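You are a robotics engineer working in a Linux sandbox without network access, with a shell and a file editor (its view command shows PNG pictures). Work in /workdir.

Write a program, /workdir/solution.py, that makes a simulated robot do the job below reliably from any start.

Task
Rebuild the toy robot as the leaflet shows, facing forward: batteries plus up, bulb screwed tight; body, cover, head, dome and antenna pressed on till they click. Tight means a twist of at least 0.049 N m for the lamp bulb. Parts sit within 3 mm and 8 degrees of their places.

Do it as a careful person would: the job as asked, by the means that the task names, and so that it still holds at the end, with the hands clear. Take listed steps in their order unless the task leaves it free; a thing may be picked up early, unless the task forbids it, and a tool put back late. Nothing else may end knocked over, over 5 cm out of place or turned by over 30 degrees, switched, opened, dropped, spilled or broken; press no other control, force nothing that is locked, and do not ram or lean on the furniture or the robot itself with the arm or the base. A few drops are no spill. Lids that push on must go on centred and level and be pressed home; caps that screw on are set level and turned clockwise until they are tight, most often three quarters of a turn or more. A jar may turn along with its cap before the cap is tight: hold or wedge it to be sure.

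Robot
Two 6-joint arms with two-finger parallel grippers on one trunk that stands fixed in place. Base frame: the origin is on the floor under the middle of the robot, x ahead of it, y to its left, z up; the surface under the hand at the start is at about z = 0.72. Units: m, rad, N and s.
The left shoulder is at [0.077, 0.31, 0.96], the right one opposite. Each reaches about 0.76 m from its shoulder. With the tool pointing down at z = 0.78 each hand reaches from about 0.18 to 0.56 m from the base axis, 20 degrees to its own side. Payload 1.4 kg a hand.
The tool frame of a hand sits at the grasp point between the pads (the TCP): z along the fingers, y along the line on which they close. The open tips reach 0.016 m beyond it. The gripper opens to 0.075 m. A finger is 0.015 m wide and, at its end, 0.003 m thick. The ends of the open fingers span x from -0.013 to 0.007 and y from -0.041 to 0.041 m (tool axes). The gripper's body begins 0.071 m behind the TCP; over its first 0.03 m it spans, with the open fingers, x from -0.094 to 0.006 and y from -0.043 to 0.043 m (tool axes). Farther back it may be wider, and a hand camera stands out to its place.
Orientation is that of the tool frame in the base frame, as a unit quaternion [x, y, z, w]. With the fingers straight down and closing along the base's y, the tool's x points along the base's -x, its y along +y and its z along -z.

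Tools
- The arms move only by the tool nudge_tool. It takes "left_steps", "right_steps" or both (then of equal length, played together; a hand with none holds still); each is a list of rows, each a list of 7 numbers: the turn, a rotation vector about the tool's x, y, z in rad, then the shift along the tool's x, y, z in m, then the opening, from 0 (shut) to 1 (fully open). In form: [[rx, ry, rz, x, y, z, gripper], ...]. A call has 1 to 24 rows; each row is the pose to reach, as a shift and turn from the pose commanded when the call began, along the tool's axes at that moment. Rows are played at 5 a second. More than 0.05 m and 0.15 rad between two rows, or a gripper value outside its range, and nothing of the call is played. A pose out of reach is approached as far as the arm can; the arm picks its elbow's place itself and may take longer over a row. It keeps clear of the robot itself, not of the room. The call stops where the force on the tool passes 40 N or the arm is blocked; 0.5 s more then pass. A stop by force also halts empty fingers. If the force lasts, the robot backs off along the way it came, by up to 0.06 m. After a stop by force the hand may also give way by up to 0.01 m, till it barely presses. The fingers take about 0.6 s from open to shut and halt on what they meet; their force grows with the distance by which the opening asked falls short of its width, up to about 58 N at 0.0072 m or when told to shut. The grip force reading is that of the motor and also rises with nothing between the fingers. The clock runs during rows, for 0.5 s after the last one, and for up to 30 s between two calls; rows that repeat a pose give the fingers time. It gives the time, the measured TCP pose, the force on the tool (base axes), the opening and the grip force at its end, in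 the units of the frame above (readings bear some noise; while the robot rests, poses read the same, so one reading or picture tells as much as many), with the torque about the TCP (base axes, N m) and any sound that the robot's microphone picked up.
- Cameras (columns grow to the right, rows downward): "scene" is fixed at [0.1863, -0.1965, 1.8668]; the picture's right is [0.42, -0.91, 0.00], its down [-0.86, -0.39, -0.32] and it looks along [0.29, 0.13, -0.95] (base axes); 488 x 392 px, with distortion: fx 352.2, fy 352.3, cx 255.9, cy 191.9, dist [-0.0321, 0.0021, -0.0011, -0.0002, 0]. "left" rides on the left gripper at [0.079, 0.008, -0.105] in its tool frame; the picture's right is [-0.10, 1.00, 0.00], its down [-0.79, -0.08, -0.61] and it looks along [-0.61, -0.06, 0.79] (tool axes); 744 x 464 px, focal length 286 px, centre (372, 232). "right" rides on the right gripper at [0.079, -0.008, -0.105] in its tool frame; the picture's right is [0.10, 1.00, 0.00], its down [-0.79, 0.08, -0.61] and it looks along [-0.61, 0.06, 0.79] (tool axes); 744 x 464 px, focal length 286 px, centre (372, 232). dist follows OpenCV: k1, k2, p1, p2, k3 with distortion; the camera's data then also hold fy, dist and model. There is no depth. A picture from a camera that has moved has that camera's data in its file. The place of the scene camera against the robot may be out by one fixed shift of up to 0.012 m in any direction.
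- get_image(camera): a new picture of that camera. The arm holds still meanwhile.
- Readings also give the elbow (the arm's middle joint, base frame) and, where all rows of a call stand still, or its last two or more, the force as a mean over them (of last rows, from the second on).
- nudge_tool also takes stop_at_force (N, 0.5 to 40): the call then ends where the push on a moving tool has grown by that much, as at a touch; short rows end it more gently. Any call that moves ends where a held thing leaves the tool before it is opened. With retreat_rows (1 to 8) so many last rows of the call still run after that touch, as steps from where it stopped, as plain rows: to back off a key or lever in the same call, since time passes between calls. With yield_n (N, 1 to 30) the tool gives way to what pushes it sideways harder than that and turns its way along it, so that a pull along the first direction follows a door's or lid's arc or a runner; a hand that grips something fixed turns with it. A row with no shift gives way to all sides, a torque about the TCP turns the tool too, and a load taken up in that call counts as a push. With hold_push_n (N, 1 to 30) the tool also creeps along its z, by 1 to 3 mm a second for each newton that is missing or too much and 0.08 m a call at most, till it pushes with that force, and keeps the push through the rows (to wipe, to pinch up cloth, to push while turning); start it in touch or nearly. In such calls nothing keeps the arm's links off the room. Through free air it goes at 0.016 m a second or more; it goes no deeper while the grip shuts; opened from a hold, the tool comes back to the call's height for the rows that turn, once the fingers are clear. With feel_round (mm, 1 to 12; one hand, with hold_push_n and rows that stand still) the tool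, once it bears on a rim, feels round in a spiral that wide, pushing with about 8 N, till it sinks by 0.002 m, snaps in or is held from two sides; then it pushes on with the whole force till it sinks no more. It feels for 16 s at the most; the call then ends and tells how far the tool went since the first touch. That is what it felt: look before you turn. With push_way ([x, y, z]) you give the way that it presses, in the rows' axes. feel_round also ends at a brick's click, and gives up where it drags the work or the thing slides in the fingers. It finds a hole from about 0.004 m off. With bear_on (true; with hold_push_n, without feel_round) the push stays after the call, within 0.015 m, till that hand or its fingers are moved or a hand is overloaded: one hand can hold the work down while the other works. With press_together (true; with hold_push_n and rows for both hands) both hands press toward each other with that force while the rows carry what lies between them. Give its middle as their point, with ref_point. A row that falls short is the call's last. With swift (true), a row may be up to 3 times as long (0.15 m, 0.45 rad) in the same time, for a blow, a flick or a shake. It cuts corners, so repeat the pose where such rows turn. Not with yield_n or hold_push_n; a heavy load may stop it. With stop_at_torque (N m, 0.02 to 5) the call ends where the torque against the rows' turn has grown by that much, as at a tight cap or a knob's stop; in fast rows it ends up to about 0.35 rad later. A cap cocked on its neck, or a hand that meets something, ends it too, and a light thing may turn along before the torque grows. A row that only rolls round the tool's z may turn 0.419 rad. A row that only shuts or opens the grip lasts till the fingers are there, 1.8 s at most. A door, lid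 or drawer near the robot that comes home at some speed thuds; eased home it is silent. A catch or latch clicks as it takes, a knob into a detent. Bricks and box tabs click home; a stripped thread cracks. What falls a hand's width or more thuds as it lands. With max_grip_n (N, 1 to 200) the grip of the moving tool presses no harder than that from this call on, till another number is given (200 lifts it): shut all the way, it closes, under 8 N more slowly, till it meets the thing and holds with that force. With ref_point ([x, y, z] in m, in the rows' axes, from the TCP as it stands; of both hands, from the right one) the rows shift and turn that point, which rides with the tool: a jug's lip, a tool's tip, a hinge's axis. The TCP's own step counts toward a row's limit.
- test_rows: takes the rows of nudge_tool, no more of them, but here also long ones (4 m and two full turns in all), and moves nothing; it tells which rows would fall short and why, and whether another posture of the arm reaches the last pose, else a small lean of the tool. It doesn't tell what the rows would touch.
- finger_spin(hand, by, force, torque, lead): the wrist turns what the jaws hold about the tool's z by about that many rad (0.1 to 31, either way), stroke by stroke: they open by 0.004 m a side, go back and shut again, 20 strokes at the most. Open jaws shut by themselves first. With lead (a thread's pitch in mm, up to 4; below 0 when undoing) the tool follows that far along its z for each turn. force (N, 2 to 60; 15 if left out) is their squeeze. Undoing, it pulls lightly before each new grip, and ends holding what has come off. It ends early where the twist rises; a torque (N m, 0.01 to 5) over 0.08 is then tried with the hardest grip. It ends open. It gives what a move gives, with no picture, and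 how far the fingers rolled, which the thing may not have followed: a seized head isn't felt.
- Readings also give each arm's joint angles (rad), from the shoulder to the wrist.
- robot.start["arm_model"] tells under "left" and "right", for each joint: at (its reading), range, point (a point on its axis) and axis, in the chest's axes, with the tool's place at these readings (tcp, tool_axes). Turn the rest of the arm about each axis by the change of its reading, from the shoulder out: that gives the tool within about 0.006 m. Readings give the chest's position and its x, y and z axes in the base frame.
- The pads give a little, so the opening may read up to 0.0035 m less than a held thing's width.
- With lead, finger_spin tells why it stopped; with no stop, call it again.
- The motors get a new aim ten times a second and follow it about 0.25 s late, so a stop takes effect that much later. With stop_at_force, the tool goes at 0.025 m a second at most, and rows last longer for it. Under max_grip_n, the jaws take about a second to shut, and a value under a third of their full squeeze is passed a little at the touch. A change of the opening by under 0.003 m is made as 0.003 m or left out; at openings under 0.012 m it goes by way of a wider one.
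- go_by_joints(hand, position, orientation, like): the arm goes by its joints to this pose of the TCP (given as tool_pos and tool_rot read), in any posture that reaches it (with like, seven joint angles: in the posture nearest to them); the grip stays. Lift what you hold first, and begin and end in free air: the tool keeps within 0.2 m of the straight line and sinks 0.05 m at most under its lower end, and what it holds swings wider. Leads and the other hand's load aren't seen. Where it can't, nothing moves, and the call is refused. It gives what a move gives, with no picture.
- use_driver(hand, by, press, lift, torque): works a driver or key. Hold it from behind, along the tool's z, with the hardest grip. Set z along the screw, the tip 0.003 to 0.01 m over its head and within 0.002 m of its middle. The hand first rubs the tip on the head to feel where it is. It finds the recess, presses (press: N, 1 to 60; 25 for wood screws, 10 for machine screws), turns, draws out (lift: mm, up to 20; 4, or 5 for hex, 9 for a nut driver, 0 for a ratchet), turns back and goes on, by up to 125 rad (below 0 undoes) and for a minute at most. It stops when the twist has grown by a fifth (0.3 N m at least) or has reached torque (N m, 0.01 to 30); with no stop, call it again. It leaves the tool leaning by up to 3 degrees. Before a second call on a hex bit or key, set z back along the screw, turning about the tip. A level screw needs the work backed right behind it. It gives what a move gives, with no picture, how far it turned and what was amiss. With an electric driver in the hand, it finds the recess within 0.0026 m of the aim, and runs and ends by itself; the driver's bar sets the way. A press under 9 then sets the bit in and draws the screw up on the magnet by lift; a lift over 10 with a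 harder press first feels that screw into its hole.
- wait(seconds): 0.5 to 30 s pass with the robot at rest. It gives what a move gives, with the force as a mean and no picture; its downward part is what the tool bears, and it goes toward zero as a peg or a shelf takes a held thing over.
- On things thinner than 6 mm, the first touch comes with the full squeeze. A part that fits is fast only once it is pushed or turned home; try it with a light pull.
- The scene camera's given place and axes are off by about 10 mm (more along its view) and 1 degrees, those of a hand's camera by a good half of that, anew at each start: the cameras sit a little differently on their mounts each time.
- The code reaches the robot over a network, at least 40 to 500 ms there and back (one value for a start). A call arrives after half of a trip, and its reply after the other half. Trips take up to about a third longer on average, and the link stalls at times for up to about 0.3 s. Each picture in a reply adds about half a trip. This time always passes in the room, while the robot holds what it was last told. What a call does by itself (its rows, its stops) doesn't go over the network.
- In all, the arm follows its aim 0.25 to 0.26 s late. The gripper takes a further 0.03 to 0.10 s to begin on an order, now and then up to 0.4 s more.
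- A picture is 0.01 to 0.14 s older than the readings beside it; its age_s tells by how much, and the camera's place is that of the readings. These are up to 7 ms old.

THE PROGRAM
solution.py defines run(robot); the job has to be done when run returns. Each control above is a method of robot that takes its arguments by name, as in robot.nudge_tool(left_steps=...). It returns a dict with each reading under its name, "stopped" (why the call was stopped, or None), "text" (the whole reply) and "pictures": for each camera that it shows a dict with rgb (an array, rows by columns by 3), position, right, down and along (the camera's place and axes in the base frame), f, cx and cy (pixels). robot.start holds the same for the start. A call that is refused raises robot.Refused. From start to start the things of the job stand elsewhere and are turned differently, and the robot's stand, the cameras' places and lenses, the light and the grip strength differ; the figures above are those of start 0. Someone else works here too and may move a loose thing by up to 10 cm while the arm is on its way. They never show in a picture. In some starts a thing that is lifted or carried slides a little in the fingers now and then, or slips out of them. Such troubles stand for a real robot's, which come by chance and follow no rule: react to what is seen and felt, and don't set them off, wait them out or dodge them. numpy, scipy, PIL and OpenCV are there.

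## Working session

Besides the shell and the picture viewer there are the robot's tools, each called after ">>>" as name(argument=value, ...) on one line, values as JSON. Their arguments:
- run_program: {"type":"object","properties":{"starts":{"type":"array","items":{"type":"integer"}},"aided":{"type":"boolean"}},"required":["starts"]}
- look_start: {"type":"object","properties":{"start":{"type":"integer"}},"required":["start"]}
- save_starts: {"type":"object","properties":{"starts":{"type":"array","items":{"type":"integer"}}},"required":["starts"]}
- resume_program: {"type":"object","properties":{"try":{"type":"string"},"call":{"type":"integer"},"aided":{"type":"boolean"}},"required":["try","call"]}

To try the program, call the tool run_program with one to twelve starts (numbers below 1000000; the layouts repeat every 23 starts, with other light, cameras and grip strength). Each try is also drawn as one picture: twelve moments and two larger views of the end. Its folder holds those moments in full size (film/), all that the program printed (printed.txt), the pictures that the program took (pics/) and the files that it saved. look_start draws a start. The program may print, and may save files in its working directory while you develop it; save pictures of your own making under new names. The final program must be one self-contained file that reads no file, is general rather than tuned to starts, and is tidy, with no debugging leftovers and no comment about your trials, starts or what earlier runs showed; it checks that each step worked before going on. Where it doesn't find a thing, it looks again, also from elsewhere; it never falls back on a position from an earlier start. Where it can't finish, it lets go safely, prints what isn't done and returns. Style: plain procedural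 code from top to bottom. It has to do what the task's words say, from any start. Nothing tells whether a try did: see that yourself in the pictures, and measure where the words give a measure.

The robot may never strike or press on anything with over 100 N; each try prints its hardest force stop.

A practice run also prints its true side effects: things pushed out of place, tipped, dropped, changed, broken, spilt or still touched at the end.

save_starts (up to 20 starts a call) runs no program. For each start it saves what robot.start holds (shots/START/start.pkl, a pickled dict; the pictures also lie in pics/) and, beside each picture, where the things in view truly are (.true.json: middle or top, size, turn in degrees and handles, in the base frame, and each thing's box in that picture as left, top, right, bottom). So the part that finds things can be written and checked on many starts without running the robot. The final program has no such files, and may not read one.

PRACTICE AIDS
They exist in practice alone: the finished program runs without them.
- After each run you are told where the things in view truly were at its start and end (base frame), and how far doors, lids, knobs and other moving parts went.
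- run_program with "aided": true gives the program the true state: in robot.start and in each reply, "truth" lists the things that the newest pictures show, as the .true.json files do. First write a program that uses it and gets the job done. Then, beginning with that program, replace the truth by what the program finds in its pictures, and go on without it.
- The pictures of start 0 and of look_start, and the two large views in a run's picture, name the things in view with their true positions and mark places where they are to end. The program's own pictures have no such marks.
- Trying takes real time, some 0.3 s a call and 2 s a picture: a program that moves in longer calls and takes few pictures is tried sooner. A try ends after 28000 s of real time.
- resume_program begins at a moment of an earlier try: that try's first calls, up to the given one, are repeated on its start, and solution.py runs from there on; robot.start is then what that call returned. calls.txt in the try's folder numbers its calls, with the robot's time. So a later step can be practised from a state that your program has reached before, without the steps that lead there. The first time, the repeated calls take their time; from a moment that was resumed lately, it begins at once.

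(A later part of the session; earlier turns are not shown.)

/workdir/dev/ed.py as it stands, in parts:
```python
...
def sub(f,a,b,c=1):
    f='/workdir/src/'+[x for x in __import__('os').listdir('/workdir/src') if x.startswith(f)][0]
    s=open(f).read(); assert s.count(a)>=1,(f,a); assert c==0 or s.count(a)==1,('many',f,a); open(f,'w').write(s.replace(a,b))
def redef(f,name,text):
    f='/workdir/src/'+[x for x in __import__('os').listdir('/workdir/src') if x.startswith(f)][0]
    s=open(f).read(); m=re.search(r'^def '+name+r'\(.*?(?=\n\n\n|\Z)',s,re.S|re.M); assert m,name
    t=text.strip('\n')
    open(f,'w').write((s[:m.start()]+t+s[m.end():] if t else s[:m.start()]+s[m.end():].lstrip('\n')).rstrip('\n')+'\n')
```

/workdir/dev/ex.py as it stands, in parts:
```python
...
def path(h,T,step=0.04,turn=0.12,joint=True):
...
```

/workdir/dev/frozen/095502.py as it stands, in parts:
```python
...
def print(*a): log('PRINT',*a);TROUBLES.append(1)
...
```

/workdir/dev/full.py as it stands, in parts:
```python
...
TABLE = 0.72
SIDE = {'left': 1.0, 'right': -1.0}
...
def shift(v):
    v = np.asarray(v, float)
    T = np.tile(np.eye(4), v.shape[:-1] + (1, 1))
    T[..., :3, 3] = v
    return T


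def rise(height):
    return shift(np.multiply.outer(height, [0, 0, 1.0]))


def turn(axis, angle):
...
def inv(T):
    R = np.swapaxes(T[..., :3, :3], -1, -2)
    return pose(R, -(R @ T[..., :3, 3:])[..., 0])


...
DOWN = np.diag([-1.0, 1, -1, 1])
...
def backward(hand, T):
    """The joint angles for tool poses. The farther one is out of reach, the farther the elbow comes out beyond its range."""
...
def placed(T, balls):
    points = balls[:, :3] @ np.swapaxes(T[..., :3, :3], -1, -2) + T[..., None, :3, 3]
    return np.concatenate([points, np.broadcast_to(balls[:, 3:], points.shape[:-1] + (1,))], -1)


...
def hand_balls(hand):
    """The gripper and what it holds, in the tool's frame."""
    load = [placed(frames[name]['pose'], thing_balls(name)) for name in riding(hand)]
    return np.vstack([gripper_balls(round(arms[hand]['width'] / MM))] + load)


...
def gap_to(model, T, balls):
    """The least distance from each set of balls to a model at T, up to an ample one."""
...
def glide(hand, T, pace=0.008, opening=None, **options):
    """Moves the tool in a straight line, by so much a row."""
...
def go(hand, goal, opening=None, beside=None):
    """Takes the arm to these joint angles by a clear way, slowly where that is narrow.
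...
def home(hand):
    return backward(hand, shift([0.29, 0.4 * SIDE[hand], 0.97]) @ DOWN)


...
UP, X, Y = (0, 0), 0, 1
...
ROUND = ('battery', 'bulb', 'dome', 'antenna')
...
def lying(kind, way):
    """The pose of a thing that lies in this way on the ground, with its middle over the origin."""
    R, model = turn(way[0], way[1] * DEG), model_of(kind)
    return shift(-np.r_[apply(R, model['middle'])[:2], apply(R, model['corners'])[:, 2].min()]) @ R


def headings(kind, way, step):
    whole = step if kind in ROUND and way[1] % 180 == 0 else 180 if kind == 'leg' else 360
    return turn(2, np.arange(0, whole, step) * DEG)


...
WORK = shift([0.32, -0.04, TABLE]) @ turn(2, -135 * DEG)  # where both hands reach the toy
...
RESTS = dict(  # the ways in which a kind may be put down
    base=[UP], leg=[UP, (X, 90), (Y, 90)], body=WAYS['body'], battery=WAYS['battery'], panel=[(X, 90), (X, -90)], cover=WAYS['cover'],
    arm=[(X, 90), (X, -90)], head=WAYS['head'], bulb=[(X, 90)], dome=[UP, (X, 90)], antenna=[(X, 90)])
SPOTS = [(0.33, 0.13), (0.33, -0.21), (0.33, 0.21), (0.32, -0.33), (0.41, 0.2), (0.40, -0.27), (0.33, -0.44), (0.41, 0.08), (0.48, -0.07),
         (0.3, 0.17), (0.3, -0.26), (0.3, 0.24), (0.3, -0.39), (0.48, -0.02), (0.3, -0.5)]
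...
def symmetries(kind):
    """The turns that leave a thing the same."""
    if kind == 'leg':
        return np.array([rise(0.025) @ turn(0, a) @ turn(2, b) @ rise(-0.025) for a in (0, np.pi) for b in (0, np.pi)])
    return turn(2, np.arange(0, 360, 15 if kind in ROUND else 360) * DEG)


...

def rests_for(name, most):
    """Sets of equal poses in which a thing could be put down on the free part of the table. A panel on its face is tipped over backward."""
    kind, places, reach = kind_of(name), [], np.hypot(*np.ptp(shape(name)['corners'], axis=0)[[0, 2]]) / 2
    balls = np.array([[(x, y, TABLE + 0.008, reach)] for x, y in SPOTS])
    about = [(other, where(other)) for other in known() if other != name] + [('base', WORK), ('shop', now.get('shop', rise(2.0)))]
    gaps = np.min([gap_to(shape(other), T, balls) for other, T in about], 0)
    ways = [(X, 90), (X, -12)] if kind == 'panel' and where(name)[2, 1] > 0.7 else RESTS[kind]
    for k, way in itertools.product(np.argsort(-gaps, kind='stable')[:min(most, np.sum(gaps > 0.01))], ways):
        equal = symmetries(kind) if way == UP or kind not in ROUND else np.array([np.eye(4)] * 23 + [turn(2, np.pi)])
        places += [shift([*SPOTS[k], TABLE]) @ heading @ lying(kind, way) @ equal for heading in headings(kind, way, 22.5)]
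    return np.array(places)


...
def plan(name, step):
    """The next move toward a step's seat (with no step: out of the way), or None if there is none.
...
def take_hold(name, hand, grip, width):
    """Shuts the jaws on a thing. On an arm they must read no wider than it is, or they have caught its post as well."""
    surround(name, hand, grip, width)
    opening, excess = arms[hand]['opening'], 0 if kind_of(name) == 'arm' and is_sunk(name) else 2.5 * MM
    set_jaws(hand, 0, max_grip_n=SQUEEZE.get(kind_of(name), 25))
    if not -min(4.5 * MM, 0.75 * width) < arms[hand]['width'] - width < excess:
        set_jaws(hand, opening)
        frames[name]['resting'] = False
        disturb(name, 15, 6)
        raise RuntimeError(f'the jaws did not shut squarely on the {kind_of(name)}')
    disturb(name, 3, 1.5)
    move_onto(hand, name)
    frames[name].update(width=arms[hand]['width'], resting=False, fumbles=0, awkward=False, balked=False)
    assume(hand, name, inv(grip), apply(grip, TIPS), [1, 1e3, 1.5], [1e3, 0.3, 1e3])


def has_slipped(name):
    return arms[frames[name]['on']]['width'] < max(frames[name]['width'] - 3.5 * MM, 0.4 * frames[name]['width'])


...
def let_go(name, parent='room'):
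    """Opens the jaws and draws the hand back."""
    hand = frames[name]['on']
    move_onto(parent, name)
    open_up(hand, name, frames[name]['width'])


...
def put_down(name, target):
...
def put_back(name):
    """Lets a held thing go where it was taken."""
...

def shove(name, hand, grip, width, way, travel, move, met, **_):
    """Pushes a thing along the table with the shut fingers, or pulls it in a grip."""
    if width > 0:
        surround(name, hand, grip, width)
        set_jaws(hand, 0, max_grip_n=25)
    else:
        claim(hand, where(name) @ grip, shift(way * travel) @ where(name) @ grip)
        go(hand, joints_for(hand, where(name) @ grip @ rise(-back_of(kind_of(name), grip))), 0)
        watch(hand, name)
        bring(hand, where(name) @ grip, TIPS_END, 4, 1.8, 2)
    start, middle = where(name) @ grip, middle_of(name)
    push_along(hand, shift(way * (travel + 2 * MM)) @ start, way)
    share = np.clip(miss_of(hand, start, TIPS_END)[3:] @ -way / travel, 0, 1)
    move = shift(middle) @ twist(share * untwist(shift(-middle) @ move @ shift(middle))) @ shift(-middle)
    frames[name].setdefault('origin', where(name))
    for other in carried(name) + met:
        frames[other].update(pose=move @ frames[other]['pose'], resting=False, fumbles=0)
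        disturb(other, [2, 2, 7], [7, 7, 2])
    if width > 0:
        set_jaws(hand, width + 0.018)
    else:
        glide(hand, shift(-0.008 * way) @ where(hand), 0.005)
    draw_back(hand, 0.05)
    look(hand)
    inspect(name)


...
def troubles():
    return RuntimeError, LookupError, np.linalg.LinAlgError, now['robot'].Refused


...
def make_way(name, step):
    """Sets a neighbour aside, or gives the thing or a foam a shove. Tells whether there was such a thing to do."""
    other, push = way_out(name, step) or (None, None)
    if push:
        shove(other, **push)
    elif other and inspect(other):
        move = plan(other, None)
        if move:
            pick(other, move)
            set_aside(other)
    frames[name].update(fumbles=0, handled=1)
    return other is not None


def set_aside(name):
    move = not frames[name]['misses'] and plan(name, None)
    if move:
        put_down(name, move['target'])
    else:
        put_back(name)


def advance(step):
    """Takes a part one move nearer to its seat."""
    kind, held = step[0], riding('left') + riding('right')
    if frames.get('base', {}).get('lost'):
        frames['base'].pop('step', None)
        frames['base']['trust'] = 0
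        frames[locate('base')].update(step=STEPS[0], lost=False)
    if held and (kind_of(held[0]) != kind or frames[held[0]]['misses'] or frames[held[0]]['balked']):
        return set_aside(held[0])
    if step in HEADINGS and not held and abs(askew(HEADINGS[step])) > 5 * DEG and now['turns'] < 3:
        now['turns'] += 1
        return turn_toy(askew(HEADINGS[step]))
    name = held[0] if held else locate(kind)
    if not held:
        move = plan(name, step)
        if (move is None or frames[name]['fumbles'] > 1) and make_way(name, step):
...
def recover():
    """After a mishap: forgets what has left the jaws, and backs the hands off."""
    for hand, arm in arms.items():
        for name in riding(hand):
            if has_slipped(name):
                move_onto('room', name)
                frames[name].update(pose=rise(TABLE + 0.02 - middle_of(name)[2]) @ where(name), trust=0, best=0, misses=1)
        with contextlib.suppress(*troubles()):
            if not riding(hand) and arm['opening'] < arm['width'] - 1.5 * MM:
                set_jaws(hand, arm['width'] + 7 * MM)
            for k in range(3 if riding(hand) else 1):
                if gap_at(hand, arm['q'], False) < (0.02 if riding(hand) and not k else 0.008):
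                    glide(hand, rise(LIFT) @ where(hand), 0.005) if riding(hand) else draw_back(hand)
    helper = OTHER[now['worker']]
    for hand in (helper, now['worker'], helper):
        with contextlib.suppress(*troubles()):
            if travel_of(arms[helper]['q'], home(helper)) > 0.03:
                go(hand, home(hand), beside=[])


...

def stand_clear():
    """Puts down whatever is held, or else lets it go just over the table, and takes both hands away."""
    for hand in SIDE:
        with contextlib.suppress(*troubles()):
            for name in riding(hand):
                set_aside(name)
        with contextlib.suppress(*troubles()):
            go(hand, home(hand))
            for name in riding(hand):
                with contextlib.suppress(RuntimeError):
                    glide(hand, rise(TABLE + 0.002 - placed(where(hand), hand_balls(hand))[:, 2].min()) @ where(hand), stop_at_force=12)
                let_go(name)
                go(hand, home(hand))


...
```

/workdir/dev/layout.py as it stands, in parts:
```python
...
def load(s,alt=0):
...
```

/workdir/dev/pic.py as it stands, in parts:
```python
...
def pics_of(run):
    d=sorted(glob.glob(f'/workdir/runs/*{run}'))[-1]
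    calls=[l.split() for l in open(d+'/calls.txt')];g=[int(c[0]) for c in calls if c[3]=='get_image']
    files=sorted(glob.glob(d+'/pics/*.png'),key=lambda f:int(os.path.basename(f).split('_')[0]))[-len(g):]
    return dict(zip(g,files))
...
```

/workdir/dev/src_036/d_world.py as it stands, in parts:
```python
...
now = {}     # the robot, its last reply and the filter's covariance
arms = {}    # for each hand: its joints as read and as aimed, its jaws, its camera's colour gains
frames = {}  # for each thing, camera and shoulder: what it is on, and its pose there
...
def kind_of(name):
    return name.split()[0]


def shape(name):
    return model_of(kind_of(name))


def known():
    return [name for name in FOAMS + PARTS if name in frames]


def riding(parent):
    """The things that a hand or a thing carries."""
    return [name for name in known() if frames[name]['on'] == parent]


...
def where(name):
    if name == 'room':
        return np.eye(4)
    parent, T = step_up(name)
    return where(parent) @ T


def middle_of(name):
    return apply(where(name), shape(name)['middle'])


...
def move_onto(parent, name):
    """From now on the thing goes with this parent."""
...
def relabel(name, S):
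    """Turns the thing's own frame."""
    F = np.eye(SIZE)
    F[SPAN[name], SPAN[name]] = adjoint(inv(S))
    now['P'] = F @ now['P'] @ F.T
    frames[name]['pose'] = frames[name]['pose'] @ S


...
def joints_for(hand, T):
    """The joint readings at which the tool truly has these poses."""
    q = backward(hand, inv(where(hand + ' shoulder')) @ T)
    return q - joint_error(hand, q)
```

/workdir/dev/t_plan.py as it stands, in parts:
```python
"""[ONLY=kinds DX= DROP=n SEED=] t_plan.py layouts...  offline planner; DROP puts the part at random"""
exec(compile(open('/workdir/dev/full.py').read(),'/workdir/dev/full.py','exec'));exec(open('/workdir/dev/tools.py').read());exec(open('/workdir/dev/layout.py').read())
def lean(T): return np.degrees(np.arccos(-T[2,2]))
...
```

```bash
cd /workdir; cp dev/solution_036.py solution.py; d=$(ls -d runs/*_start475 | tail -1); echo $d; sed -n "/STEP 3 /,\$p" $d/log.txt | grep -v "every row" | cut -c1-190 | head -50; python - <<E
import pickle,numpy as np
np.set_printoptions(precision=3,suppress=True,linewidth=200)
REC,_=pickle.load(open('$d/rec.pkl','rb'))
last=[i for i,r in enumerate(REC) if r[1]=='go_by_joints']
for i in last[:6]:
    for r in REC[i-1:i+1]:
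        print(r[0],r[1],'aim before',r[4]['left'][0],'q after',np.array(r[3]['left_joint angles']),r[3]['left_ft_force'],r[3]['left_wrist_torque'])
E
```

```text
runs/037_start475
[168 290s] ======== STEP 3 ('body', 'base', (0, 0, 80), 0)
[168 290s] locate 
[168 290s]  inspect body
[171 296s]   TEXT test_rows right hand would fall short: row 20 (row 20: the arm can't take that pose from this posture; short by 0.019 m and 5.061 rad; another posture of the arm reaches th
[173 305s]   aim_camera: right dist 0.186 tilt 30
[174 305s]   look: r tray=0.86 base=0.67 leg 2=0.73 body=0.90 battery 1=0.58 panel=0.85
[174 305s]  inspect: body True doubt 1.6 rivals 0 est [605, -16, 762] y-33 t90 true [603, -24, 762] y-33 t90
[174 305s] locate: body
[174 305s] plan: body cost 5.4 left w70 lean 53>38 last False to [0.36 0.18 0.76] pad [-2.  8. 35.]
[174 305s] take_hold body
[181 325s]  look: l body=0.89 tray=0.90 panel=0.71
[182 328s]   glide: [0.1 0.4 0.1 -1.4 -0.4 -2.3] F[-3.3, 2.0, -1.4]
[184 332s]  bring 3 [0.3 0.5 0.0 4.4 -4.9 -7.8] > [-0.0 -0.0 0.2 0.2 -0.8 -1.2]
[185 332s]  look: l body=0.87 tray=0.89 panel=0.69
[188 344s]  bring 3 [0.1 -0.0 0.1 -0.1 -1.1 -1.0] > [0.3 -0.2 0.5 0.8 0.2 -0.9]
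[190 349s]  bring 2 [0.3 -0.2 0.5 4.1 -2.0 -3.9] > [0.8 0.9 0.6 0.2 -0.1 0.4]
[191 353s]  glide: [0.2 0.3 0.2 -1.1 -0.3 -2.2] F[-2.4, 1.3, -0.1]
[192 355s]  bring 1 [0.2 0.3 0.2 -1.1 -0.3 -2.2] > [0.2 0.2 0.2 -0.8 -0.5 -2.0]
[193 356s] take_hold: width 69.6/70.0 force 35.7 off [-0.0 0.3 -0.1 2.0 -0.0 1.0]
[194 359s] glide: [0.2 0.4 0.0 -1.7 1.3 -1.7] F[3.3, -1.3, -2.2]
[195 359s] look: l body=0.82
[195 359s] check_hold body 0.82 moved [-0.4 0.6 -0.3 0.2 0.2 0.2] w69.6 est [607, -17, 793] y-32 t90 true [605, -24, 793] y-33 t90
[195 359s] plan: body cost 4.1 left w70 lean 53>37 last False to [0.36 0.18 0.76] pad [-2. 11. 35.]
[195 359s] put_down body
[199 373s]  look: l body=0.89
[199 373s]  check_hold body 0.89 moved [-0.1 -0.1 -0.1 -0.0 0.0 -0.0] w69.6 est [329, 213, 781] y134 t90 true [329, 209, 781] y-174 t90
[200 376s]  glide: [0.1 0.1 -0.0 -1.1 0.6 -2.3] F[-0.2, -0.2, -0.1]
[200 376s]  let_go body
[203 382s]   glide: [-0.0 0.4 0.1 -1.1 -1.2 -1.3] F[0.9, -0.1, -0.5]
[203 382s]  let_go: est [331, 209, 759] y-40 t90 true [329, 209, 781] y-174 t90
[204 382s]  look: l tray=0.93 leg 1=0.72 body=0.92 battery 1=0.74
[204 382s] put_down: est [330, 210, 759] y180 t90 true [331, 205, 759] y16 t90
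[204 382s] locate 
[204 382s]  inspect body
[207 390s]   aim_camera: left dist 0.185 tilt 40
[208 390s]   look: l tray=0.92 body=0.94 battery 2=0.75 panel=0.82
[208 390s]  inspect: body True doubt 1.5 rivals 0 est [330, 211, 759] y115 t90 true [331, 205, 759] y16 t90
[208 390s] locate: body
[208 390s] plan: body cost 1.2 left w53 lean 45>45 last True to [ 0.32 -0.04  0.8 ] pad [-31.   0.  37.]
[208 390s] take_hold body
[213 399s]  look: l body=0.83
[214 401s]   glide: [-0.1 0.1 0.1 -0.1 -0.5 0.5] F[-0.6, -0.1, 0.9]
[214 401s]  bring 1 [-0.4 -0.1 -0.5 5.6 -5.2 -5.0] > [-0.1 0.1 0.1 -0.1 -0.5 0.5]
[215 404s]  glide: [0.1 0.0 -0.0 -0.4 -1.2 0.1] F[-1.0, 0.3, 0.9]
[216 406s] take_hold: width 52.8/52.6 force 37.8 off [0.0 0.2 -0.1 -0.0 -0.0 0.2]
[217 409s] glide: [-0.0 0.1 -0.1 -1.7 -0.6 -0.2] F[0.8, -0.5, -2.2]
[218 409s] look: l body=0.77
[218 409s] check_hold body 0.77 moved [0.1 -0.2 -0.0 -1.0 -0.0 0.6] w52.8 est [333, 211, 789] y-103 t90 true [333, 206, 789] y-138 t90
[218 409s] plan: body cost 0.6 left w53 lean 45>45 last True to [ 0.32 -0.04  0.8 ] pad [-31.  -0.  38.]
[218 409s] put_in body
```

```bash
cd /workdir; export OMP_NUM_THREADS=1 OPENBLAS_NUM_THREADS=1
python - <<'E'
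import sys;sys.path.insert(0,'/workdir/dev')
from ed import *
redef('h','rests_for','''
def free_spots(name):
    """The places on the table that have room for a thing, the freest first."""
    reach = np.hypot(*np.ptp(shape(name)['corners'], axis=0)[[0, 2]]) / 2
    balls = np.array([[(x, y, TABLE + 0.008, reach)] for x, y in SPOTS])
    about = [(other, where(other)) for other in known() if other != name] + [('base', WORK), ('shop', now.get('shop', rise(2.0)))]
    gaps = np.min([gap_to(shape(other), T, balls) for other, T in about], 0)
    return [SPOTS[k] for k in np.argsort(-gaps, kind='stable') if gaps[k] > 0.01]


def rests_for(name, most):
    """Sets of equal poses in which a thing could be put down on the free part of the table. A panel on its face is tipped over backward."""
    kind, places = kind_of(name), []
    ways = [(X, 90), (X, -12)] if kind == 'panel' and where(name)[2, 1] > 0.7 else RESTS[kind]
    for spot, way in itertools.product(free_spots(name)[:most], ways):
        equal = symmetries(kind) if way == UP or kind not in ROUND else np.array([np.eye(4)] * 23 + [turn(2, np.pi)])
        places += [shift([*spot, TABLE]) @ heading @ lying(kind, way) @ equal for heading in headings(kind, way, 22.5)]
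    return np.array(places)
''')
sub('i','''def shove(name, hand''','''def lay_down(name):
    """Lowers a held thing on the free part of the table, whichever way up it is with the fingers down, and lets it go."""
    hand = frames[name]['on']
    spot = min(free_spots(name) or SPOTS, key=lambda spot: np.hypot(spot[0] - 0.36, spot[1] - 0.17 * SIDE[hand]))
    go(hand, joints_for(hand, shift([*spot, TABLE + 0.13]) @ DOWN))
    with contextlib.suppress(RuntimeError):
        glide(hand, rise(TABLE + 0.002 - placed(where(hand), hand_balls(hand))[:, 2].min()) @ where(hand), stop_at_force=12)
    let_go(name)
    frames[name].update(trust=0, best=0, misses=1)


def shove(name, hand''')
sub('i',"awkward=False, balked=False)","awkward=False, balked=False, mishaps=0)")
redef('j','set_aside','''
def set_aside(name):
    """Puts a held thing down. If that keeps going wrong, it goes back to where it was taken, or at last anywhere free."""
    mishaps = frames[name].get('mishaps', 0)
    move = not frames[name]['misses'] and mishaps < 3 and plan(name, None)
    if move:
        put_down(name, move['target'])
    elif mishaps < 5:
        put_back(name)
    else:
        lay_down(name)
''')
sub('j',"frames[held[0]]['misses'] or frames[held[0]]['balked']):","frames[held[0]]['misses'] or frames[held[0]]['balked'] or frames[held[0]]['mishaps'] > 2):")
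sub('j',"    mishaps = frames[name].get('mishaps', 0)\n","    mishaps = frames[name]['mishaps']\n")
sub('j','''        for name in riding(hand):
            if has_slipped(name):
''','''        for name in riding(hand):
            frames[name]['mishaps'] += 1
            if has_slipped(name):
''')
redef('j','stand_clear','''
def stand_clear():
    """Puts down whatever is held, in the best way that works, and takes both hands away."""
    for hand in SIDE:
        for put_away in (set_aside, put_back, lay_down):
            for name in riding(hand):
                with contextlib.suppress(*troubles()):
                    put_away(name)
        with contextlib.suppress(*troubles()):
            go(hand, home(hand))
''')
E
grep -n "move_onto(" src/*.py; grep -n "def riding" -A4 src/*.py; grep -n "def enter" -A12 src/d_world.py; grep -n "'taken'\|taken=" src/*.py; python build.py
cat > dev/t_lay.py <<'E'
src=open('/workdir/dev/t_plan.py').read().split("if __name__")[0];exec(src)
for s,n in ((15,'body'),(15,'head')):
    load(s);now.update(failed=[],trying=[])
    for h in SIDE: arms[h]['q']=arms[h]['aim']=home(h)
    p=plan(n,None);h=p['hand'];relabel(n,p['turn'])
    for x in SIDE: go(x,home(x))
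    frames[n]['pose']=where(h)@inv(p['grip']);move_onto(h,n);frames[n].update(width=p['width'],mishaps=5)
    set_aside(n);print(n,h,frames[n]['on'],np.round(middle_of(n),3),len(rests_for(n,5)))
E
timeout 60 python dev/t_lay.py 2>&1 | tail -8
```

```text
src/d_world.py:154:def move_onto(parent, name):
src/g_sight.py:334:    move_onto(parent, name)
src/i_skills.py:115:    move_onto(hand, name)
src/i_skills.py:178:    move_onto(parent, name)
src/j_run.py:146:    move_onto('room', name)
src/j_run.py:164:                move_onto('room', name)
src/d_world.py:30:def riding(parent):
src/d_world.py-31-    """The things that a hand or a thing carries."""
src/d_world.py-32-    return [name for name in known() if frames[name]['on'] == parent]
src/d_world.py-33-
src/d_world.py-34-
41:def enter(name, parent, T, covariance):
42-    frames.setdefault(name, dict(best=0, fumbles=0)).update(on=parent, misses=0, trust=0, resting=False)
43-    put(name, T)
44-    loosen(name, covariance)
45-
46-
47-def loosen(name, covariance):
48-    now['P'][SPAN[name], SPAN[name]] += covariance
49-
50-
51-def begin(robot):
52-    now.clear()
53-    now.update(robot=robot, reply=robot.start, P=np.zeros((SIZE, SIZE)), clicked=False, worker='left', failed=[], trying=[])
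src/i_skills.py:163:    frames[name]['taken'] = where(hand)
src/i_skills.py:169:        glide(hand, frames[name]['taken'], 0.004)
src/i_skills.py:209:    hand, tool = frames[name]['on'], frames[name]['taken']
                   ~~^^^^^^^^^^^
  File "/workdir/dev/full.py", line 1005, in go
    if found is None or not passable(hand, found[0], beside or []):
                            ~~~~~~~~^^^^^^^^^^^^^^^^^^^^^^^^^^^^^^
  File "/workdir/dev/full.py", line 993, in passable
    return 'would meet' not in now['robot'].test_rows(**rows)['text']
                               ^^^^^^^^^^^^^^^^^^^^^^
AttributeError: 'Fake' object has no attribute 'test_rows'
```

```bash
cd /workdir; export OMP_NUM_THREADS=1 OPENBLAS_NUM_THREADS=1
python - <<'E'
import sys;sys.path.insert(0,'/workdir/dev')
from ed import *
sub('d',"dict(best=0, fumbles=0)","dict(best=0, fumbles=0, mishaps=0)")
E
python build.py; sed -i "2i Fake.test_rows=lambda s,**k:dict(text='')" dev/t_lay.py; timeout 60 python dev/t_lay.py 2>&1 | tail -8; sed -n 328,335p src/g_sight.py; python build.py final; python -m py_compile solution.py; python dev/unused.py
```

```text
    ease(hand)
    ~~~~^^^^^^
  File "/workdir/dev/full.py", line 955, in ease
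    take_in(now['robot'].go_by_joints(hand=hand, position=T[:3, 3].tolist(), orientation=Rotation.from_matrix(T[:3, :3]).as_quat().tolist(),
            ~~~~~~~~~~~~~~~~~~~~~~~~~^^^^^^^^^^^^^^^^^^^^^^^^^^^^^^^^^^^^^^^^^^^^^^^^^^^^^^^^^^^^^^^^^^^^^^^^^^^^^^^^^^^^^^^^^^^^^^^^^^^^^^^
                                      like=list(now['reply'][hand + '_joint angles'])))
                                      ^^^^^^^^^^^^^^^^^^^^^^^^^^^^^^^^^^^^^^^^^^^^^^^^
TypeError: Fake.go_by_joints() got an unexpected keyword argument 'like'
    eye, rivals = where(hand + ' camera'), [(S, 0) for S in lookalikes(kind_of(name))]
    others = screens_for(eye, name, apply(eye @ found['pose'], shape(name)['middle']), shape(name)['radius'])
    found, left = weigh_rivals(view, name, found, others, rivals)
    enter(name, 'room', eye @ found['pose'], spread_about(eye @ found['pose'], shape(name)['middle'], 15, 40))
    frames[name].update(rivals=rivals if left is None else left, front_known=False, trust=quality(found), best=quality(found))
    believe(view, shape(name), *relative(hand + ' camera', name), found)
    move_onto(parent, name)
    rest_on_ground(name)
unused run
162 2634
```

```bash
cd /workdir; export OMP_NUM_THREADS=1 OPENBLAS_NUM_THREADS=1
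sed -i "2i def play(hand,aims,opening=None,**o): arms[hand]['q']=arms[hand]['aim']=np.array(aims[-1])" dev/t_lay.py; timeout 60 python dev/t_lay.py 2>&1 | tail -8; cp solution.py dev/solution_038.py; rm -rf dev/src_038; cp -r src dev/src_038
```

```text
body left room [0.33 0.21 0.77] 400
head right room [ 0.33 -0.21  0.76] 480
```

>>> run_program(starts=[507,508,511,512,513,515,521,522,524,525])

```text
start 507: the program ran to its end; ended at 2249 s after 1146 calls; force stops 0; side effects: none; picture: runs/038_start507/film.png
truly, at the start (base frame, m): track base middle [0.556, -0.174, 0.767], turned -77.0 degrees; robot leg middle [0.662, 0.185, 0.733], turned 2.0 degrees; robot leg middle [0.536, 0.103, 0.761], turned 175.0 degrees; battery middle [0.49, 0.11, 0.748], turned -90.0 degrees; battery middle [0.513, 0.17, 0.744], turned 71.0 degrees; dial panel middle [0.49, -0.012, 0.754], turned -90.0 degrees; robot arm middle [0.62, -0.315, 0.779], turned -90.0 degrees; robot arm middle [0.62, -0.42, 0.779], turned -90.0 degrees; robot body middle [0.586, -0.025, 0.762], turned -103.0 degrees; shoulder cover middle [0.552, -0.35, 0.751], turned -90.0 degrees; robot head middle [0.691, -0.497, 0.742], turned -92.0 degrees; lamp bulb middle [0.514, -0.55, 0.727], turned 37.0 degrees; lamp dome middle [0.368, -0.298, 0.739], turned 109.0 degrees; antenna middle [0.454, -0.474, 0.726], turned -180.0 degrees
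truly, at the end (base frame, m): track base middle [0.337, -0.035, 0.767], turned -89.0 degrees; robot leg middle [0.336, -0.015, 0.775], turned -89.0 degrees; robot leg middle [0.337, -0.055, 0.775], turned 91.0 degrees; dial panel middle [0.316, -0.036, 0.853], turned -89.0 degrees; robot arm middle [0.335, 0.026, 0.864], turned 92.0 degrees; robot arm middle [0.339, -0.096, 0.864], turned -88.0 degrees; robot body middle [0.336, -0.035, 0.838], turned -89.0 degrees; shoulder cover middle [0.336, -0.035, 0.885], turned -88.0 degrees; robot head middle [0.337, -0.035, 0.912], turned -91.0 degrees; lamp dome middle [0.337, -0.035, 0.95], turned 164.0 degrees; antenna middle [0.337, -0.035, 0.985], turned -107.0 degrees; foam block middle [0.557, -0.381, 0.762], turned -90.0 degrees
Trouble: the head is not in its seat.
Trouble: no head is to be seen.
The toy robot is built.

start 508: the program ran to its end; ended at 2045 s after 882 calls; force stops 0; side effects: none; picture: runs/038_start508/film.png
truly, at the start (base frame, m): track base middle [0.535, -0.078, 0.767], turned 58.0 degrees; robot leg middle [0.552, 0.124, 0.761], turned -117.0 degrees; robot leg middle [0.547, 0.262, 0.745], turned -66.0 degrees; battery middle [0.49, 0.21, 0.748], turned -90.0 degrees; battery middle [0.49, 0.16, 0.748], turned -90.0 degrees; dial panel middle [0.49, 0.088, 0.754], turned -90.0 degrees; robot arm middle [0.62, -0.215, 0.779], turned -90.0 degrees; robot arm middle [0.62, -0.32, 0.779], turned -90.0 degrees; robot body middle [0.605, 0.045, 0.762], turned 175.0 degrees; shoulder cover middle [0.552, -0.25, 0.751], turned -90.0 degrees; robot head middle [0.557, -0.398, 0.752], turned 96.0 degrees; lamp bulb middle [0.487, -0.44, 0.727], turned -143.0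 degrees; lamp dome middle [0.481, -0.2, 0.755], turned -80.0 degrees; antenna middle [0.466, -0.399, 0.726], turned 19.0 degrees; foam block middle [0.555, -0.28, 0.762], turned -90.0 degrees; foam block middle [0.555, 0.14, 0.728], turned -90.0 degrees
truly, at the end (base frame, m): track base middle [0.323, -0.039, 0.767], turned -91.0 degrees; robot leg middle [0.323, -0.02, 0.775], turned 89.0 degrees; robot leg middle [0.323, -0.06, 0.775], turned 89.0 degrees; dial panel middle [0.302, -0.04, 0.853], turned -90.0 degrees; robot arm middle [0.324, -0.101, 0.864], turned -90.0 degrees; robot arm middle [0.323, 0.022, 0.864], turned 90.0 degrees; robot body middle [0.323, -0.039, 0.838], turned -90.0 degrees; shoulder cover middle [0.323, -0.039, 0.885], turned -90.0 degrees; robot head middle [0.323, -0.039, 0.912], turned -92.0 degrees; lamp dome middle [0.323, -0.039, 0.95], turned 79.0 degrees; antenna middle [0.323, -0.039, 0.985], turned -77.0 degrees; foam block middle [0.555, -0.28, 0.762], turned -90.0 degrees; foam block middle [0.555, 0.14, 0.728], turned -90.0 degrees; blue t-shirt middle [0.563, -0.671, 0.752], its own corners (two of the hem, then the upper outer ends) [[0.484, -0.675, 0.721], [0.556, -0.667, 0.721], [0.612, -0.769, 0.721], [0.508, -0.594, 0.721]], the middle of its top edge [0.647, -0.693, 0.725], 21% lying open
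The toy robot is built.

start 511: the program ran to its end; ended at 1834 s after 985 calls; force stops 0; side effects: none; picture: runs/038_start511/film.png
truly, at the start (base frame, m): track base middle [0.591, -0.085, 0.767], turned -83.0 degrees; robot leg middle [0.477, 0.3, 0.745], turned 31.0 degrees; robot leg middle [0.571, 0.273, 0.745], turned 18.0 degrees; battery middle [0.491, 0.246, 0.744], turned 167.0 degrees; battery middle [0.492, 0.156, 0.748], turned -90.0 degrees; dial panel middle [0.492, 0.084, 0.754], turned -90.0 degrees; robot arm middle [0.62, -0.215, 0.779], turned -90.0 degrees; robot arm middle [0.62, -0.32, 0.779], turned -90.0 degrees; robot body middle [0.607, 0.066, 0.762], turned 149.0 degrees; shoulder cover middle [0.553, -0.25, 0.751], turned -90.0 degrees; robot head middle [0.576, -0.409, 0.749], turned -15.0 degrees; lamp bulb middle [0.45, -0.362, 0.727], turned -179.0 degrees; lamp dome middle [0.484, -0.198, 0.755], turned 3.0 degrees; antenna middle [0.487, -0.41, 0.726], turned 102.0 degrees; foam block middle [0.555, -0.28, 0.762], turned -90.0 degrees
truly, at the end (base frame, m): track base middle [0.316, -0.033, 0.767], turned -89.0 degrees; robot leg middle [0.316, -0.053, 0.775], turned 91.0 degrees; robot leg middle [0.316, -0.013, 0.775], turned 91.0 degrees; robot arm middle [0.315, 0.029, 0.864], turned 91.0 degrees; robot arm middle [0.318, -0.094, 0.864], turned -89.0 degrees; robot body middle [0.316, -0.033, 0.838], turned -88.0 degrees; shoulder cover middle [0.316, -0.033, 0.885], turned -89.0 degrees; robot head middle [0.316, -0.033, 0.912], turned -91.0 degrees; lamp dome middle [0.316, -0.033, 0.95], turned -44.0 degrees; antenna middle [0.316, -0.033, 0.985], turned -95.0 degrees;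 foam block middle [0.575, -0.277, 0.762], turned -87.0 degrees; blue t-shirt middle [0.563, -0.671, 0.752], its own corners (two of the hem, then the upper outer ends) [[0.484, -0.675, 0.721], [0.556, -0.667, 0.721], [0.612, -0.769, 0.721], [0.508, -0.594, 0.721]], the middle of its top edge [0.647, -0.693, 0.725], 21% lying open
Trouble: the fingers did not get round the base.
The toy robot is built.

start 512: the program ran to its end; ended at 1756 s after 854 calls; force stops 0; side effects: none; picture: runs/038_start512/film.png
truly, at the start (base frame, m): track base middle [0.596, -0.171, 0.767], turned -56.0 degrees; robot leg middle [0.506, 0.206, 0.745], turned 140.0 degrees; robot leg middle [0.52, 0.084, 0.761], turned 8.0 degrees; battery middle [0.42, 0.182, 0.744], turned -78.0 degrees; battery middle [0.445, 0.058, 0.748], turned -90.0 degrees; dial panel middle [0.445, -0.014, 0.754], turned -90.0 degrees; robot arm middle [0.57, -0.315, 0.779], turned -90.0 degrees; robot arm middle [0.57, -0.42, 0.779], turned -90.0 degrees; robot body middle [0.504, -0.022, 0.762], turned 110.0 degrees; shoulder cover middle [0.502, -0.35, 0.751], turned -90.0 degrees; robot head middle [0.536, -0.504, 0.751], turned -146.0 degrees; lamp bulb middle [0.43, -0.512, 0.727], turned 86.0 degrees; lamp dome middle [0.317, -0.315, 0.74], turned 56.0 degrees; antenna middle [0.343, -0.373, 0.726], turned 68.0 degrees; foam block middle [0.505, -0.38, 0.762], turned -90.0 degrees
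truly, at the end (base frame, m): track base middle [0.316, -0.045, 0.767], turned -91.0 degrees; robot leg middle [0.316, -0.026, 0.775], turned -91.0 degrees; robot leg middle [0.315, -0.065, 0.775], turned -91.0 degrees; robot arm middle [0.315, -0.107, 0.864], turned -90.0 degrees; robot arm middle [0.316, 0.016, 0.864], turned 90.0 degrees; robot body middle [0.315, -0.045, 0.838], turned -90.0 degrees; shoulder cover middle [0.315, -0.045, 0.885], turned -90.0 degrees; robot head middle [0.316, -0.045, 0.912], turned -94.0 degrees; lamp dome middle [0.316, -0.045, 0.95], turned -133.0 degrees; antenna middle [0.316, -0.045, 0.985], turned -82.0 degrees; foam block middle [0.505, -0.38, 0.762], turned -90.0 degrees
Trouble: the right arm was stopped (stopped in row 6 (right hand): the held thing left the tool; the commanded pose is now the measured one).
The toy robot is built.

start 513: the program ran to its end; ended at 1627 s after 900 calls; force stops 0; side effects: none; picture: runs/038_start513/film.png
truly, at the start (base frame, m): track base middle [0.577, -0.063, 0.767], turned -40.0 degrees; robot leg middle [0.589, 0.273, 0.745], turned -48.0 degrees; robot leg middle [0.577, 0.197, 0.761], turned -89.0 degrees; battery middle [0.491, 0.26, 0.744], turned -76.0 degrees; battery middle [0.547, 0.276, 0.744], turned -85.0 degrees; dial panel middle [0.49, 0.088, 0.754], turned -90.0 degrees; robot arm middle [0.62, -0.215, 0.779], turned -90.0 degrees; robot arm middle [0.62, -0.32, 0.779], turned -90.0 degrees; robot body middle [0.64, 0.093, 0.762], turned -135.0 degrees; shoulder cover middle [0.552, -0.25, 0.751], turned -90.0 degrees; robot head middle [0.513, -0.351, 0.757], turned 171.0 degrees; lamp bulb middle [0.485, -0.402, 0.727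], turned -156.0 degrees; lamp dome middle [0.37, -0.155, 0.74], turned -113.0 degrees; antenna middle [0.451, -0.36, 0.726], turned 169.0 degrees; foam block middle [0.555, -0.28, 0.762], turned -90.0 degrees
truly, at the end (base frame, m): track base middle [0.313, -0.041, 0.767], turned -91.0 degrees; robot leg middle [0.314, -0.022, 0.775], turned 89.0 degrees; robot leg middle [0.313, -0.061, 0.775], turned -91.0 degrees; robot arm middle [0.313, -0.103, 0.864], turned -90.0 degrees; robot arm middle [0.313, 0.02, 0.864], turned 90.0 degrees; robot body middle [0.312, -0.041, 0.838], turned -90.0 degrees; shoulder cover middle [0.312, -0.041, 0.885], turned -90.0 degrees; robot head middle [0.313, -0.041, 0.912], turned -94.0 degrees; lamp dome middle [0.313, -0.041, 0.95], turned -4.0 degrees; antenna middle [0.313, -0.041, 0.985], turned -88.0 degrees; foam block middle [0.582, -0.277, 0.762], turned -87.0 degrees; blue t-shirt middle [0.563, -0.671, 0.752], its own corners (two of the hem, then the upper outer ends) [[0.484, -0.675, 0.721], [0.556, -0.667, 0.721], [0.612, -0.769, 0.721], [0.508, -0.594, 0.721]], the middle of its top edge [0.647, -0.693, 0.725], 21% lying open; foam block middle [0.555, 0.14, 0.728], turned -90.0 degrees
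The toy robot is built.

start 515: the program ran to its end; ended at 1874 s after 937 calls; force stops 0; side effects: none; picture: runs/038_start515/film.png
truly, at the start (base frame, m): track base middle [0.49, -0.121, 0.767], turned -60.0 degrees; robot leg middle [0.604, 0.186, 0.761], turned -65.0 degrees; robot leg middle [0.506, 0.233, 0.735], turned -173.0 degrees; battery middle [0.45, 0.151, 0.748], turned -87.0 degrees; battery middle [0.458, 0.224, 0.744], turned -60.0 degrees; dial panel middle [0.457, 0.029, 0.754], turned -87.0 degrees; robot arm middle [0.57, -0.265, 0.779], turned -90.0 degrees; robot arm middle [0.57, -0.37, 0.779], turned -90.0 degrees; robot body middle [0.517, 0.033, 0.762], turned -75.0 degrees; shoulder cover middle [0.502, -0.3, 0.751], turned -90.0 degrees; robot head middle [0.502, -0.448, 0.752], turned 109.0 degrees; lamp bulb middle [0.437, -0.355, 0.742], turned -90.0 degrees; lamp dome middle [0.356, -0.238, 0.739], turned -164.0 degrees; antenna middle [0.503, -0.514, 0.726], turned 71.0 degrees; foam block middle [0.505, -0.33, 0.762], turned -90.0 degrees; foam block middle [0.519, 0.085, 0.728], turned -87.0 degrees
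truly, at the end (base frame, m): track base middle [0.319, -0.044, 0.767], turned -90.0 degrees; robot leg middle [0.32, -0.024, 0.775], turned -90.0 degrees; robot leg middle [0.32, -0.065, 0.775], turned 90.0 degrees; dial panel middle [0.298, -0.044, 0.853], turned -90.0 degrees; robot arm middle [0.32, -0.106, 0.864], turned -90.0 degrees; robot arm middle [0.319, 0.017, 0.864], turned 90.0 degrees; robot body middle [0.319, -0.044, 0.838], turned -90.0 degrees; shoulder cover middle [0.319, -0.044, 0.885], turned -90.0 degrees; robot head middle [0.319, -0.044, 0.912], turned -93.0 degrees; lamp dome middle [0.319, -0.044, 0.95], turned -105.0 degrees; antenna middle [0.319, -0.044, 0.985], turned -97.0 degrees; foam block middle [0.505, -0.33, 0.762], turned -90.0 degrees; blue t-shirt middle [0.513, -0.721, 0.752], its own corners (two of the hem, then the upper outer ends) [[0.434, -0.725, 0.721], [0.506, -0.717, 0.721], [0.562, -0.819, 0.721], [0.458, -0.644, 0.721]], the middle of its top edge [0.597, -0.743, 0.725], 21% lying open
Trouble: the left arm was stopped (stopped in row 5 (left hand): the held thing left the tool; the commanded pose is now the measured one).
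The toy robot is built.

start 521: the program ran to its end; ended at 2085 s after 984 calls; force stops 0; side effects: none; picture: runs/038_start521/film.png
truly, at the start (base frame, m): track base middle [0.546, -0.179, 0.767], turned 141.0 degrees; robot leg middle [0.486, 0.196, 0.745], turned 65.0 degrees; robot leg middle [0.534, 0.054, 0.761], turned 57.0 degrees; battery middle [0.49, 0.11, 0.748], turned -90.0 degrees; battery middle [0.547, 0.149, 0.744], turned -157.0 degrees; dial panel middle [0.49, -0.012, 0.754], turned -90.0 degrees; robot arm middle [0.62, -0.315, 0.779], turned -90.0 degrees; robot arm middle [0.62, -0.42, 0.779], turned -90.0 degrees; robot body middle [0.603, -0.024, 0.762], turned -33.0 degrees; shoulder cover middle [0.553, -0.35, 0.751], turned -90.0 degrees; robot head middle [0.571, -0.525, 0.741], turned -134.0 degrees; lamp bulb middle [0.449, -0.368, 0.727], turned 170.0 degrees; lamp dome middle [0.379, -0.297, 0.739], turned 30.0 degrees; antenna middle [0.467, -0.564, 0.726], turned 20.0 degrees
truly, at the end (base frame, m): track base middle [0.318, -0.049, 0.767], turned -91.0 degrees; robot leg middle [0.318, -0.07, 0.775], turned -91.0 degrees; robot leg middle [0.318, -0.03, 0.775], turned 89.0 degrees; dial panel middle [0.297, -0.049, 0.853], turned -91.0 degrees; robot arm middle [0.318, -0.111, 0.864], turned -91.0 degrees; robot arm middle [0.319, 0.012, 0.864], turned 89.0 degrees; robot body middle [0.318, -0.049, 0.838], turned -91.0 degrees; shoulder cover middle [0.318, -0.049, 0.885], turned -91.0 degrees; robot head middle [0.318, -0.049, 0.912], turned -95.0 degrees; lamp dome middle [0.318, -0.049, 0.95], turned 135.0 degrees; antenna middle [0.318, -0.049, 0.985], turned -52.0 degrees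; foam block middle [0.583, -0.378, 0.762], turned -87.0 degrees
Trouble: the leg sits another way in the jaws.
Trouble: the right arm has no clear way.
Trouble: the bulb sits another way in the jaws.
The toy robot is built.

start 522: the program ran to its end; ended at 2246 s after 1023 calls; force stops 0; side effects: none; picture: runs/038_start522/film.png
truly, at the start (base frame, m): track base middle [0.588, -0.073, 0.767], turned -4.0 degrees; robot leg middle [0.705, 0.142, 0.735], turned -123.0 degrees; robot leg middle [0.481, 0.186, 0.761], turned -174.0 degrees; battery middle [0.563, 0.25, 0.744], turned 50.0 degrees; battery middle [0.499, 0.263, 0.744], turned 111.0 degrees; dial panel middle [0.49, 0.088, 0.754], turned -90.0 degrees; robot arm middle [0.62, -0.215, 0.779], turned -90.0 degrees; robot arm middle [0.62, -0.32, 0.779], turned -90.0 degrees; robot body middle [0.569, 0.085, 0.762], turned -129.0 degrees; shoulder cover middle [0.552, -0.25, 0.751], turned -90.0 degrees; robot head middle [0.573, -0.41, 0.749], turned 103.0 degrees; lamp bulb middle [0.49, -0.397, 0.727], turned 72.0 degrees; lamp dome middle [0.367, -0.224, 0.739], turned 91.0 degrees; antenna middle [0.492, -0.474, 0.726], turned -122.0 degrees; foam block middle [0.555, -0.28, 0.762], turned -90.0 degrees; foam block middle [0.555, 0.14, 0.728], turned -90.0 degrees
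truly, at the end (base frame, m): track base middle [0.317, -0.039, 0.767], turned -90.0 degrees; robot leg middle [0.317, -0.02, 0.775], turned 90.0 degrees; robot leg middle [0.317, -0.06, 0.775], turned -90.0 degrees; robot arm middle [0.317, -0.101, 0.864], turned -90.0 degrees; robot arm middle [0.317, 0.022, 0.864], turned 90.0 degrees; robot body middle [0.317, -0.039, 0.838], turned -90.0 degrees; shoulder cover middle [0.317, -0.039, 0.885], turned -90.0 degrees; robot head middle [0.317, -0.039, 0.912], turned -92.0 degrees; lamp dome middle [0.317, -0.039, 0.95], turned 99.0 degrees; antenna middle [0.317, -0.039, 0.985], turned -80.0 degrees; foam block middle [0.555, -0.28, 0.762], turned -90.0 degrees; blue t-shirt middle [0.563, -0.671, 0.752], its own corners (two of the hem, then the upper outer ends) [[0.484, -0.675, 0.721], [0.556, -0.667, 0.721], [0.612, -0.769, 0.721], [0.508, -0.594, 0.721]], the middle of its top edge [0.647, -0.693, 0.725], 21% lying open; foam block middle [0.555, 0.14, 0.728], turned -90.0 degrees
Trouble: the left arm was stopped (out of reach).
The toy robot is built.

start 524: the program ran to its end; ended at 1626 s after 906 calls; force stops 0; side effects: none; picture: runs/038_start524/film.png
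truly, at the start (base frame, m): track base middle [0.663, -0.116, 0.767], turned -94.0 degrees; robot leg middle [0.579, 0.243, 0.733], turned -171.0 degrees; robot leg middle [0.562, 0.098, 0.761], turned 102.0 degrees; battery middle [0.556, 0.214, 0.744], turned -54.0 degrees; battery middle [0.502, 0.095, 0.748], turned -86.0 degrees; dial panel middle [0.507, 0.023, 0.754], turned -86.0 degrees; robot arm middle [0.62, -0.265, 0.779], turned -90.0 degrees; robot arm middle [0.62, -0.37, 0.779], turned -90.0 degrees; robot body middle [0.645, 0.026, 0.762], turned -132.0 degrees; shoulder cover middle [0.552, -0.3, 0.751], turned -90.0 degrees; robot head middle [0.574, -0.479, 0.741], turned -36.0 degrees; lamp bulb middle [0.473, -0.449, 0.727], turned 42.0 degrees; lamp dome middle [0.479, -0.298, 0.755], turned -129.0 degrees; antenna middle [0.459, -0.499, 0.726], turned 174.0 degrees; red price sign middle [0.29, -0.85, 0.737], turned -90.0 degrees
truly, at the end (base frame, m): track base middle [0.315, -0.04, 0.767], turned -91.0 degrees; robot leg middle [0.316, -0.02, 0.775], turned -91.0 degrees; robot leg middle [0.315, -0.06, 0.775], turned 89.0 degrees; robot arm middle [0.314, -0.102, 0.864], turned -91.0 degrees; robot arm middle [0.316, 0.021, 0.864], turned 89.0 degrees; robot body middle [0.315, -0.04, 0.838], turned -91.0 degrees; shoulder cover middle [0.315, -0.04, 0.885], turned -91.0 degrees; robot head middle [0.315, -0.04, 0.912], turned -93.0 degrees; lamp dome middle [0.315, -0.04, 0.95], turned -79.0 degrees; antenna middle [0.315, -0.04, 0.985], turned -109.0 degrees; foam block middle [0.555, -0.33, 0.762], turned -90.0 degrees
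Trouble: the panel has moved.
The toy robot is built.

start 525: the program ran to its end; ended at 1579 s after 879 calls; force stops 0; side effects: none; picture: runs/038_start525/film.png
truly, at the start (base frame, m): track base middle [0.602, -0.072, 0.767], turned -39.0 degrees; robot leg middle [0.623, 0.174, 0.761], turned -162.0 degrees; robot leg middle [0.576, 0.278, 0.745], turned -115.0 degrees; battery middle [0.49, 0.21, 0.748], turned -90.0 degrees; battery middle [0.49, 0.16, 0.748], turned -90.0 degrees; dial panel middle [0.49, 0.088, 0.754], turned -90.0 degrees; robot arm middle [0.62, -0.215, 0.779], turned -90.0 degrees; robot arm middle [0.62, -0.32, 0.779], turned -90.0 degrees; robot body middle [0.584, 0.082, 0.762], turned -20.0 degrees; shoulder cover middle [0.552, -0.25, 0.751], turned -90.0 degrees; robot head middle [0.566, -0.413, 0.741], turned -151.0 degrees; lamp bulb middle [0.478, -0.394, 0.727], turned 3.0 degrees; lamp dome middle [0.473, -0.24, 0.755], turned -30.0 degrees; antenna middle [0.445, -0.349, 0.726], turned 158.0 degrees; foam block middle [0.555, -0.28, 0.762], turned -90.0 degrees; foam block middle [0.555, 0.14, 0.728], turned -90.0 degrees
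truly, at the end (base frame, m): track base middle [0.335, -0.039, 0.767], turned -90.0 degrees; robot leg middle [0.336, -0.019, 0.775], turned -90.0 degrees; robot leg middle [0.335, -0.059, 0.775], turned -90.0 degrees; dial panel middle [0.314, -0.04, 0.853], turned -89.0 degrees; robot arm middle [0.334, 0.022, 0.864], turned 91.0 degrees; robot arm middle [0.337, -0.101, 0.864], turned -89.0 degrees; robot body middle [0.335, -0.039, 0.838], turned -89.0 degrees; shoulder cover middle [0.335, -0.039, 0.885], turned -89.0 degrees; robot head middle [0.335, -0.039, 0.912], turned -91.0 degrees; lamp dome middle [0.335, -0.039, 0.95], turned 1.0 degrees; antenna middle [0.335, -0.039, 0.985], turned -44.0 degrees; foam block middle [0.555, -0.28, 0.762], turned -90.0 degrees; foam block middle [0.555, 0.14, 0.728], turned -90.0 degrees; blue t-shirt middle [0.563, -0.671, 0.752], its own corners (two of the hem, then the upper outer ends) [[0.484, -0.675, 0.721], [0.556, -0.667, 0.721], [0.612, -0.769, 0.721], [0.508, -0.594, 0.721]], the middle of its top edge [0.647, -0.693, 0.725], 21% lying open
Trouble: the fingers did not get round the base.
The toy robot is built.
```

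```bash
cd /workdir; cmp solution.py dev/solution_038.py && echo same
```

```text
same
```

```bash
cd /workdir; python - <<'E'
import sys,cv2,numpy as np
sys.path.insert(0,'/workdir/dev');from pic import pics_of
rows=[]
for s in (511,512,513,522,524):
    P=pics_of(f'038_start{s}');L=[c for c in sorted(P) if 'left' in P[c]];ims=[]
    for c in (L[-22],L[-14],L[-7],L[-2]):
        im=cv2.resize(cv2.imread(P[c]),(420,262),interpolation=cv2.INTER_AREA);cv2.putText(im,f'{s} {c}',(4,16),0,.5,(0,255,255),2);ims.append(im)
    rows.append(np.hstack(ims))
cv2.imwrite('tmp/m.png',np.vstack(rows))
E
```

```text
(no output)
```

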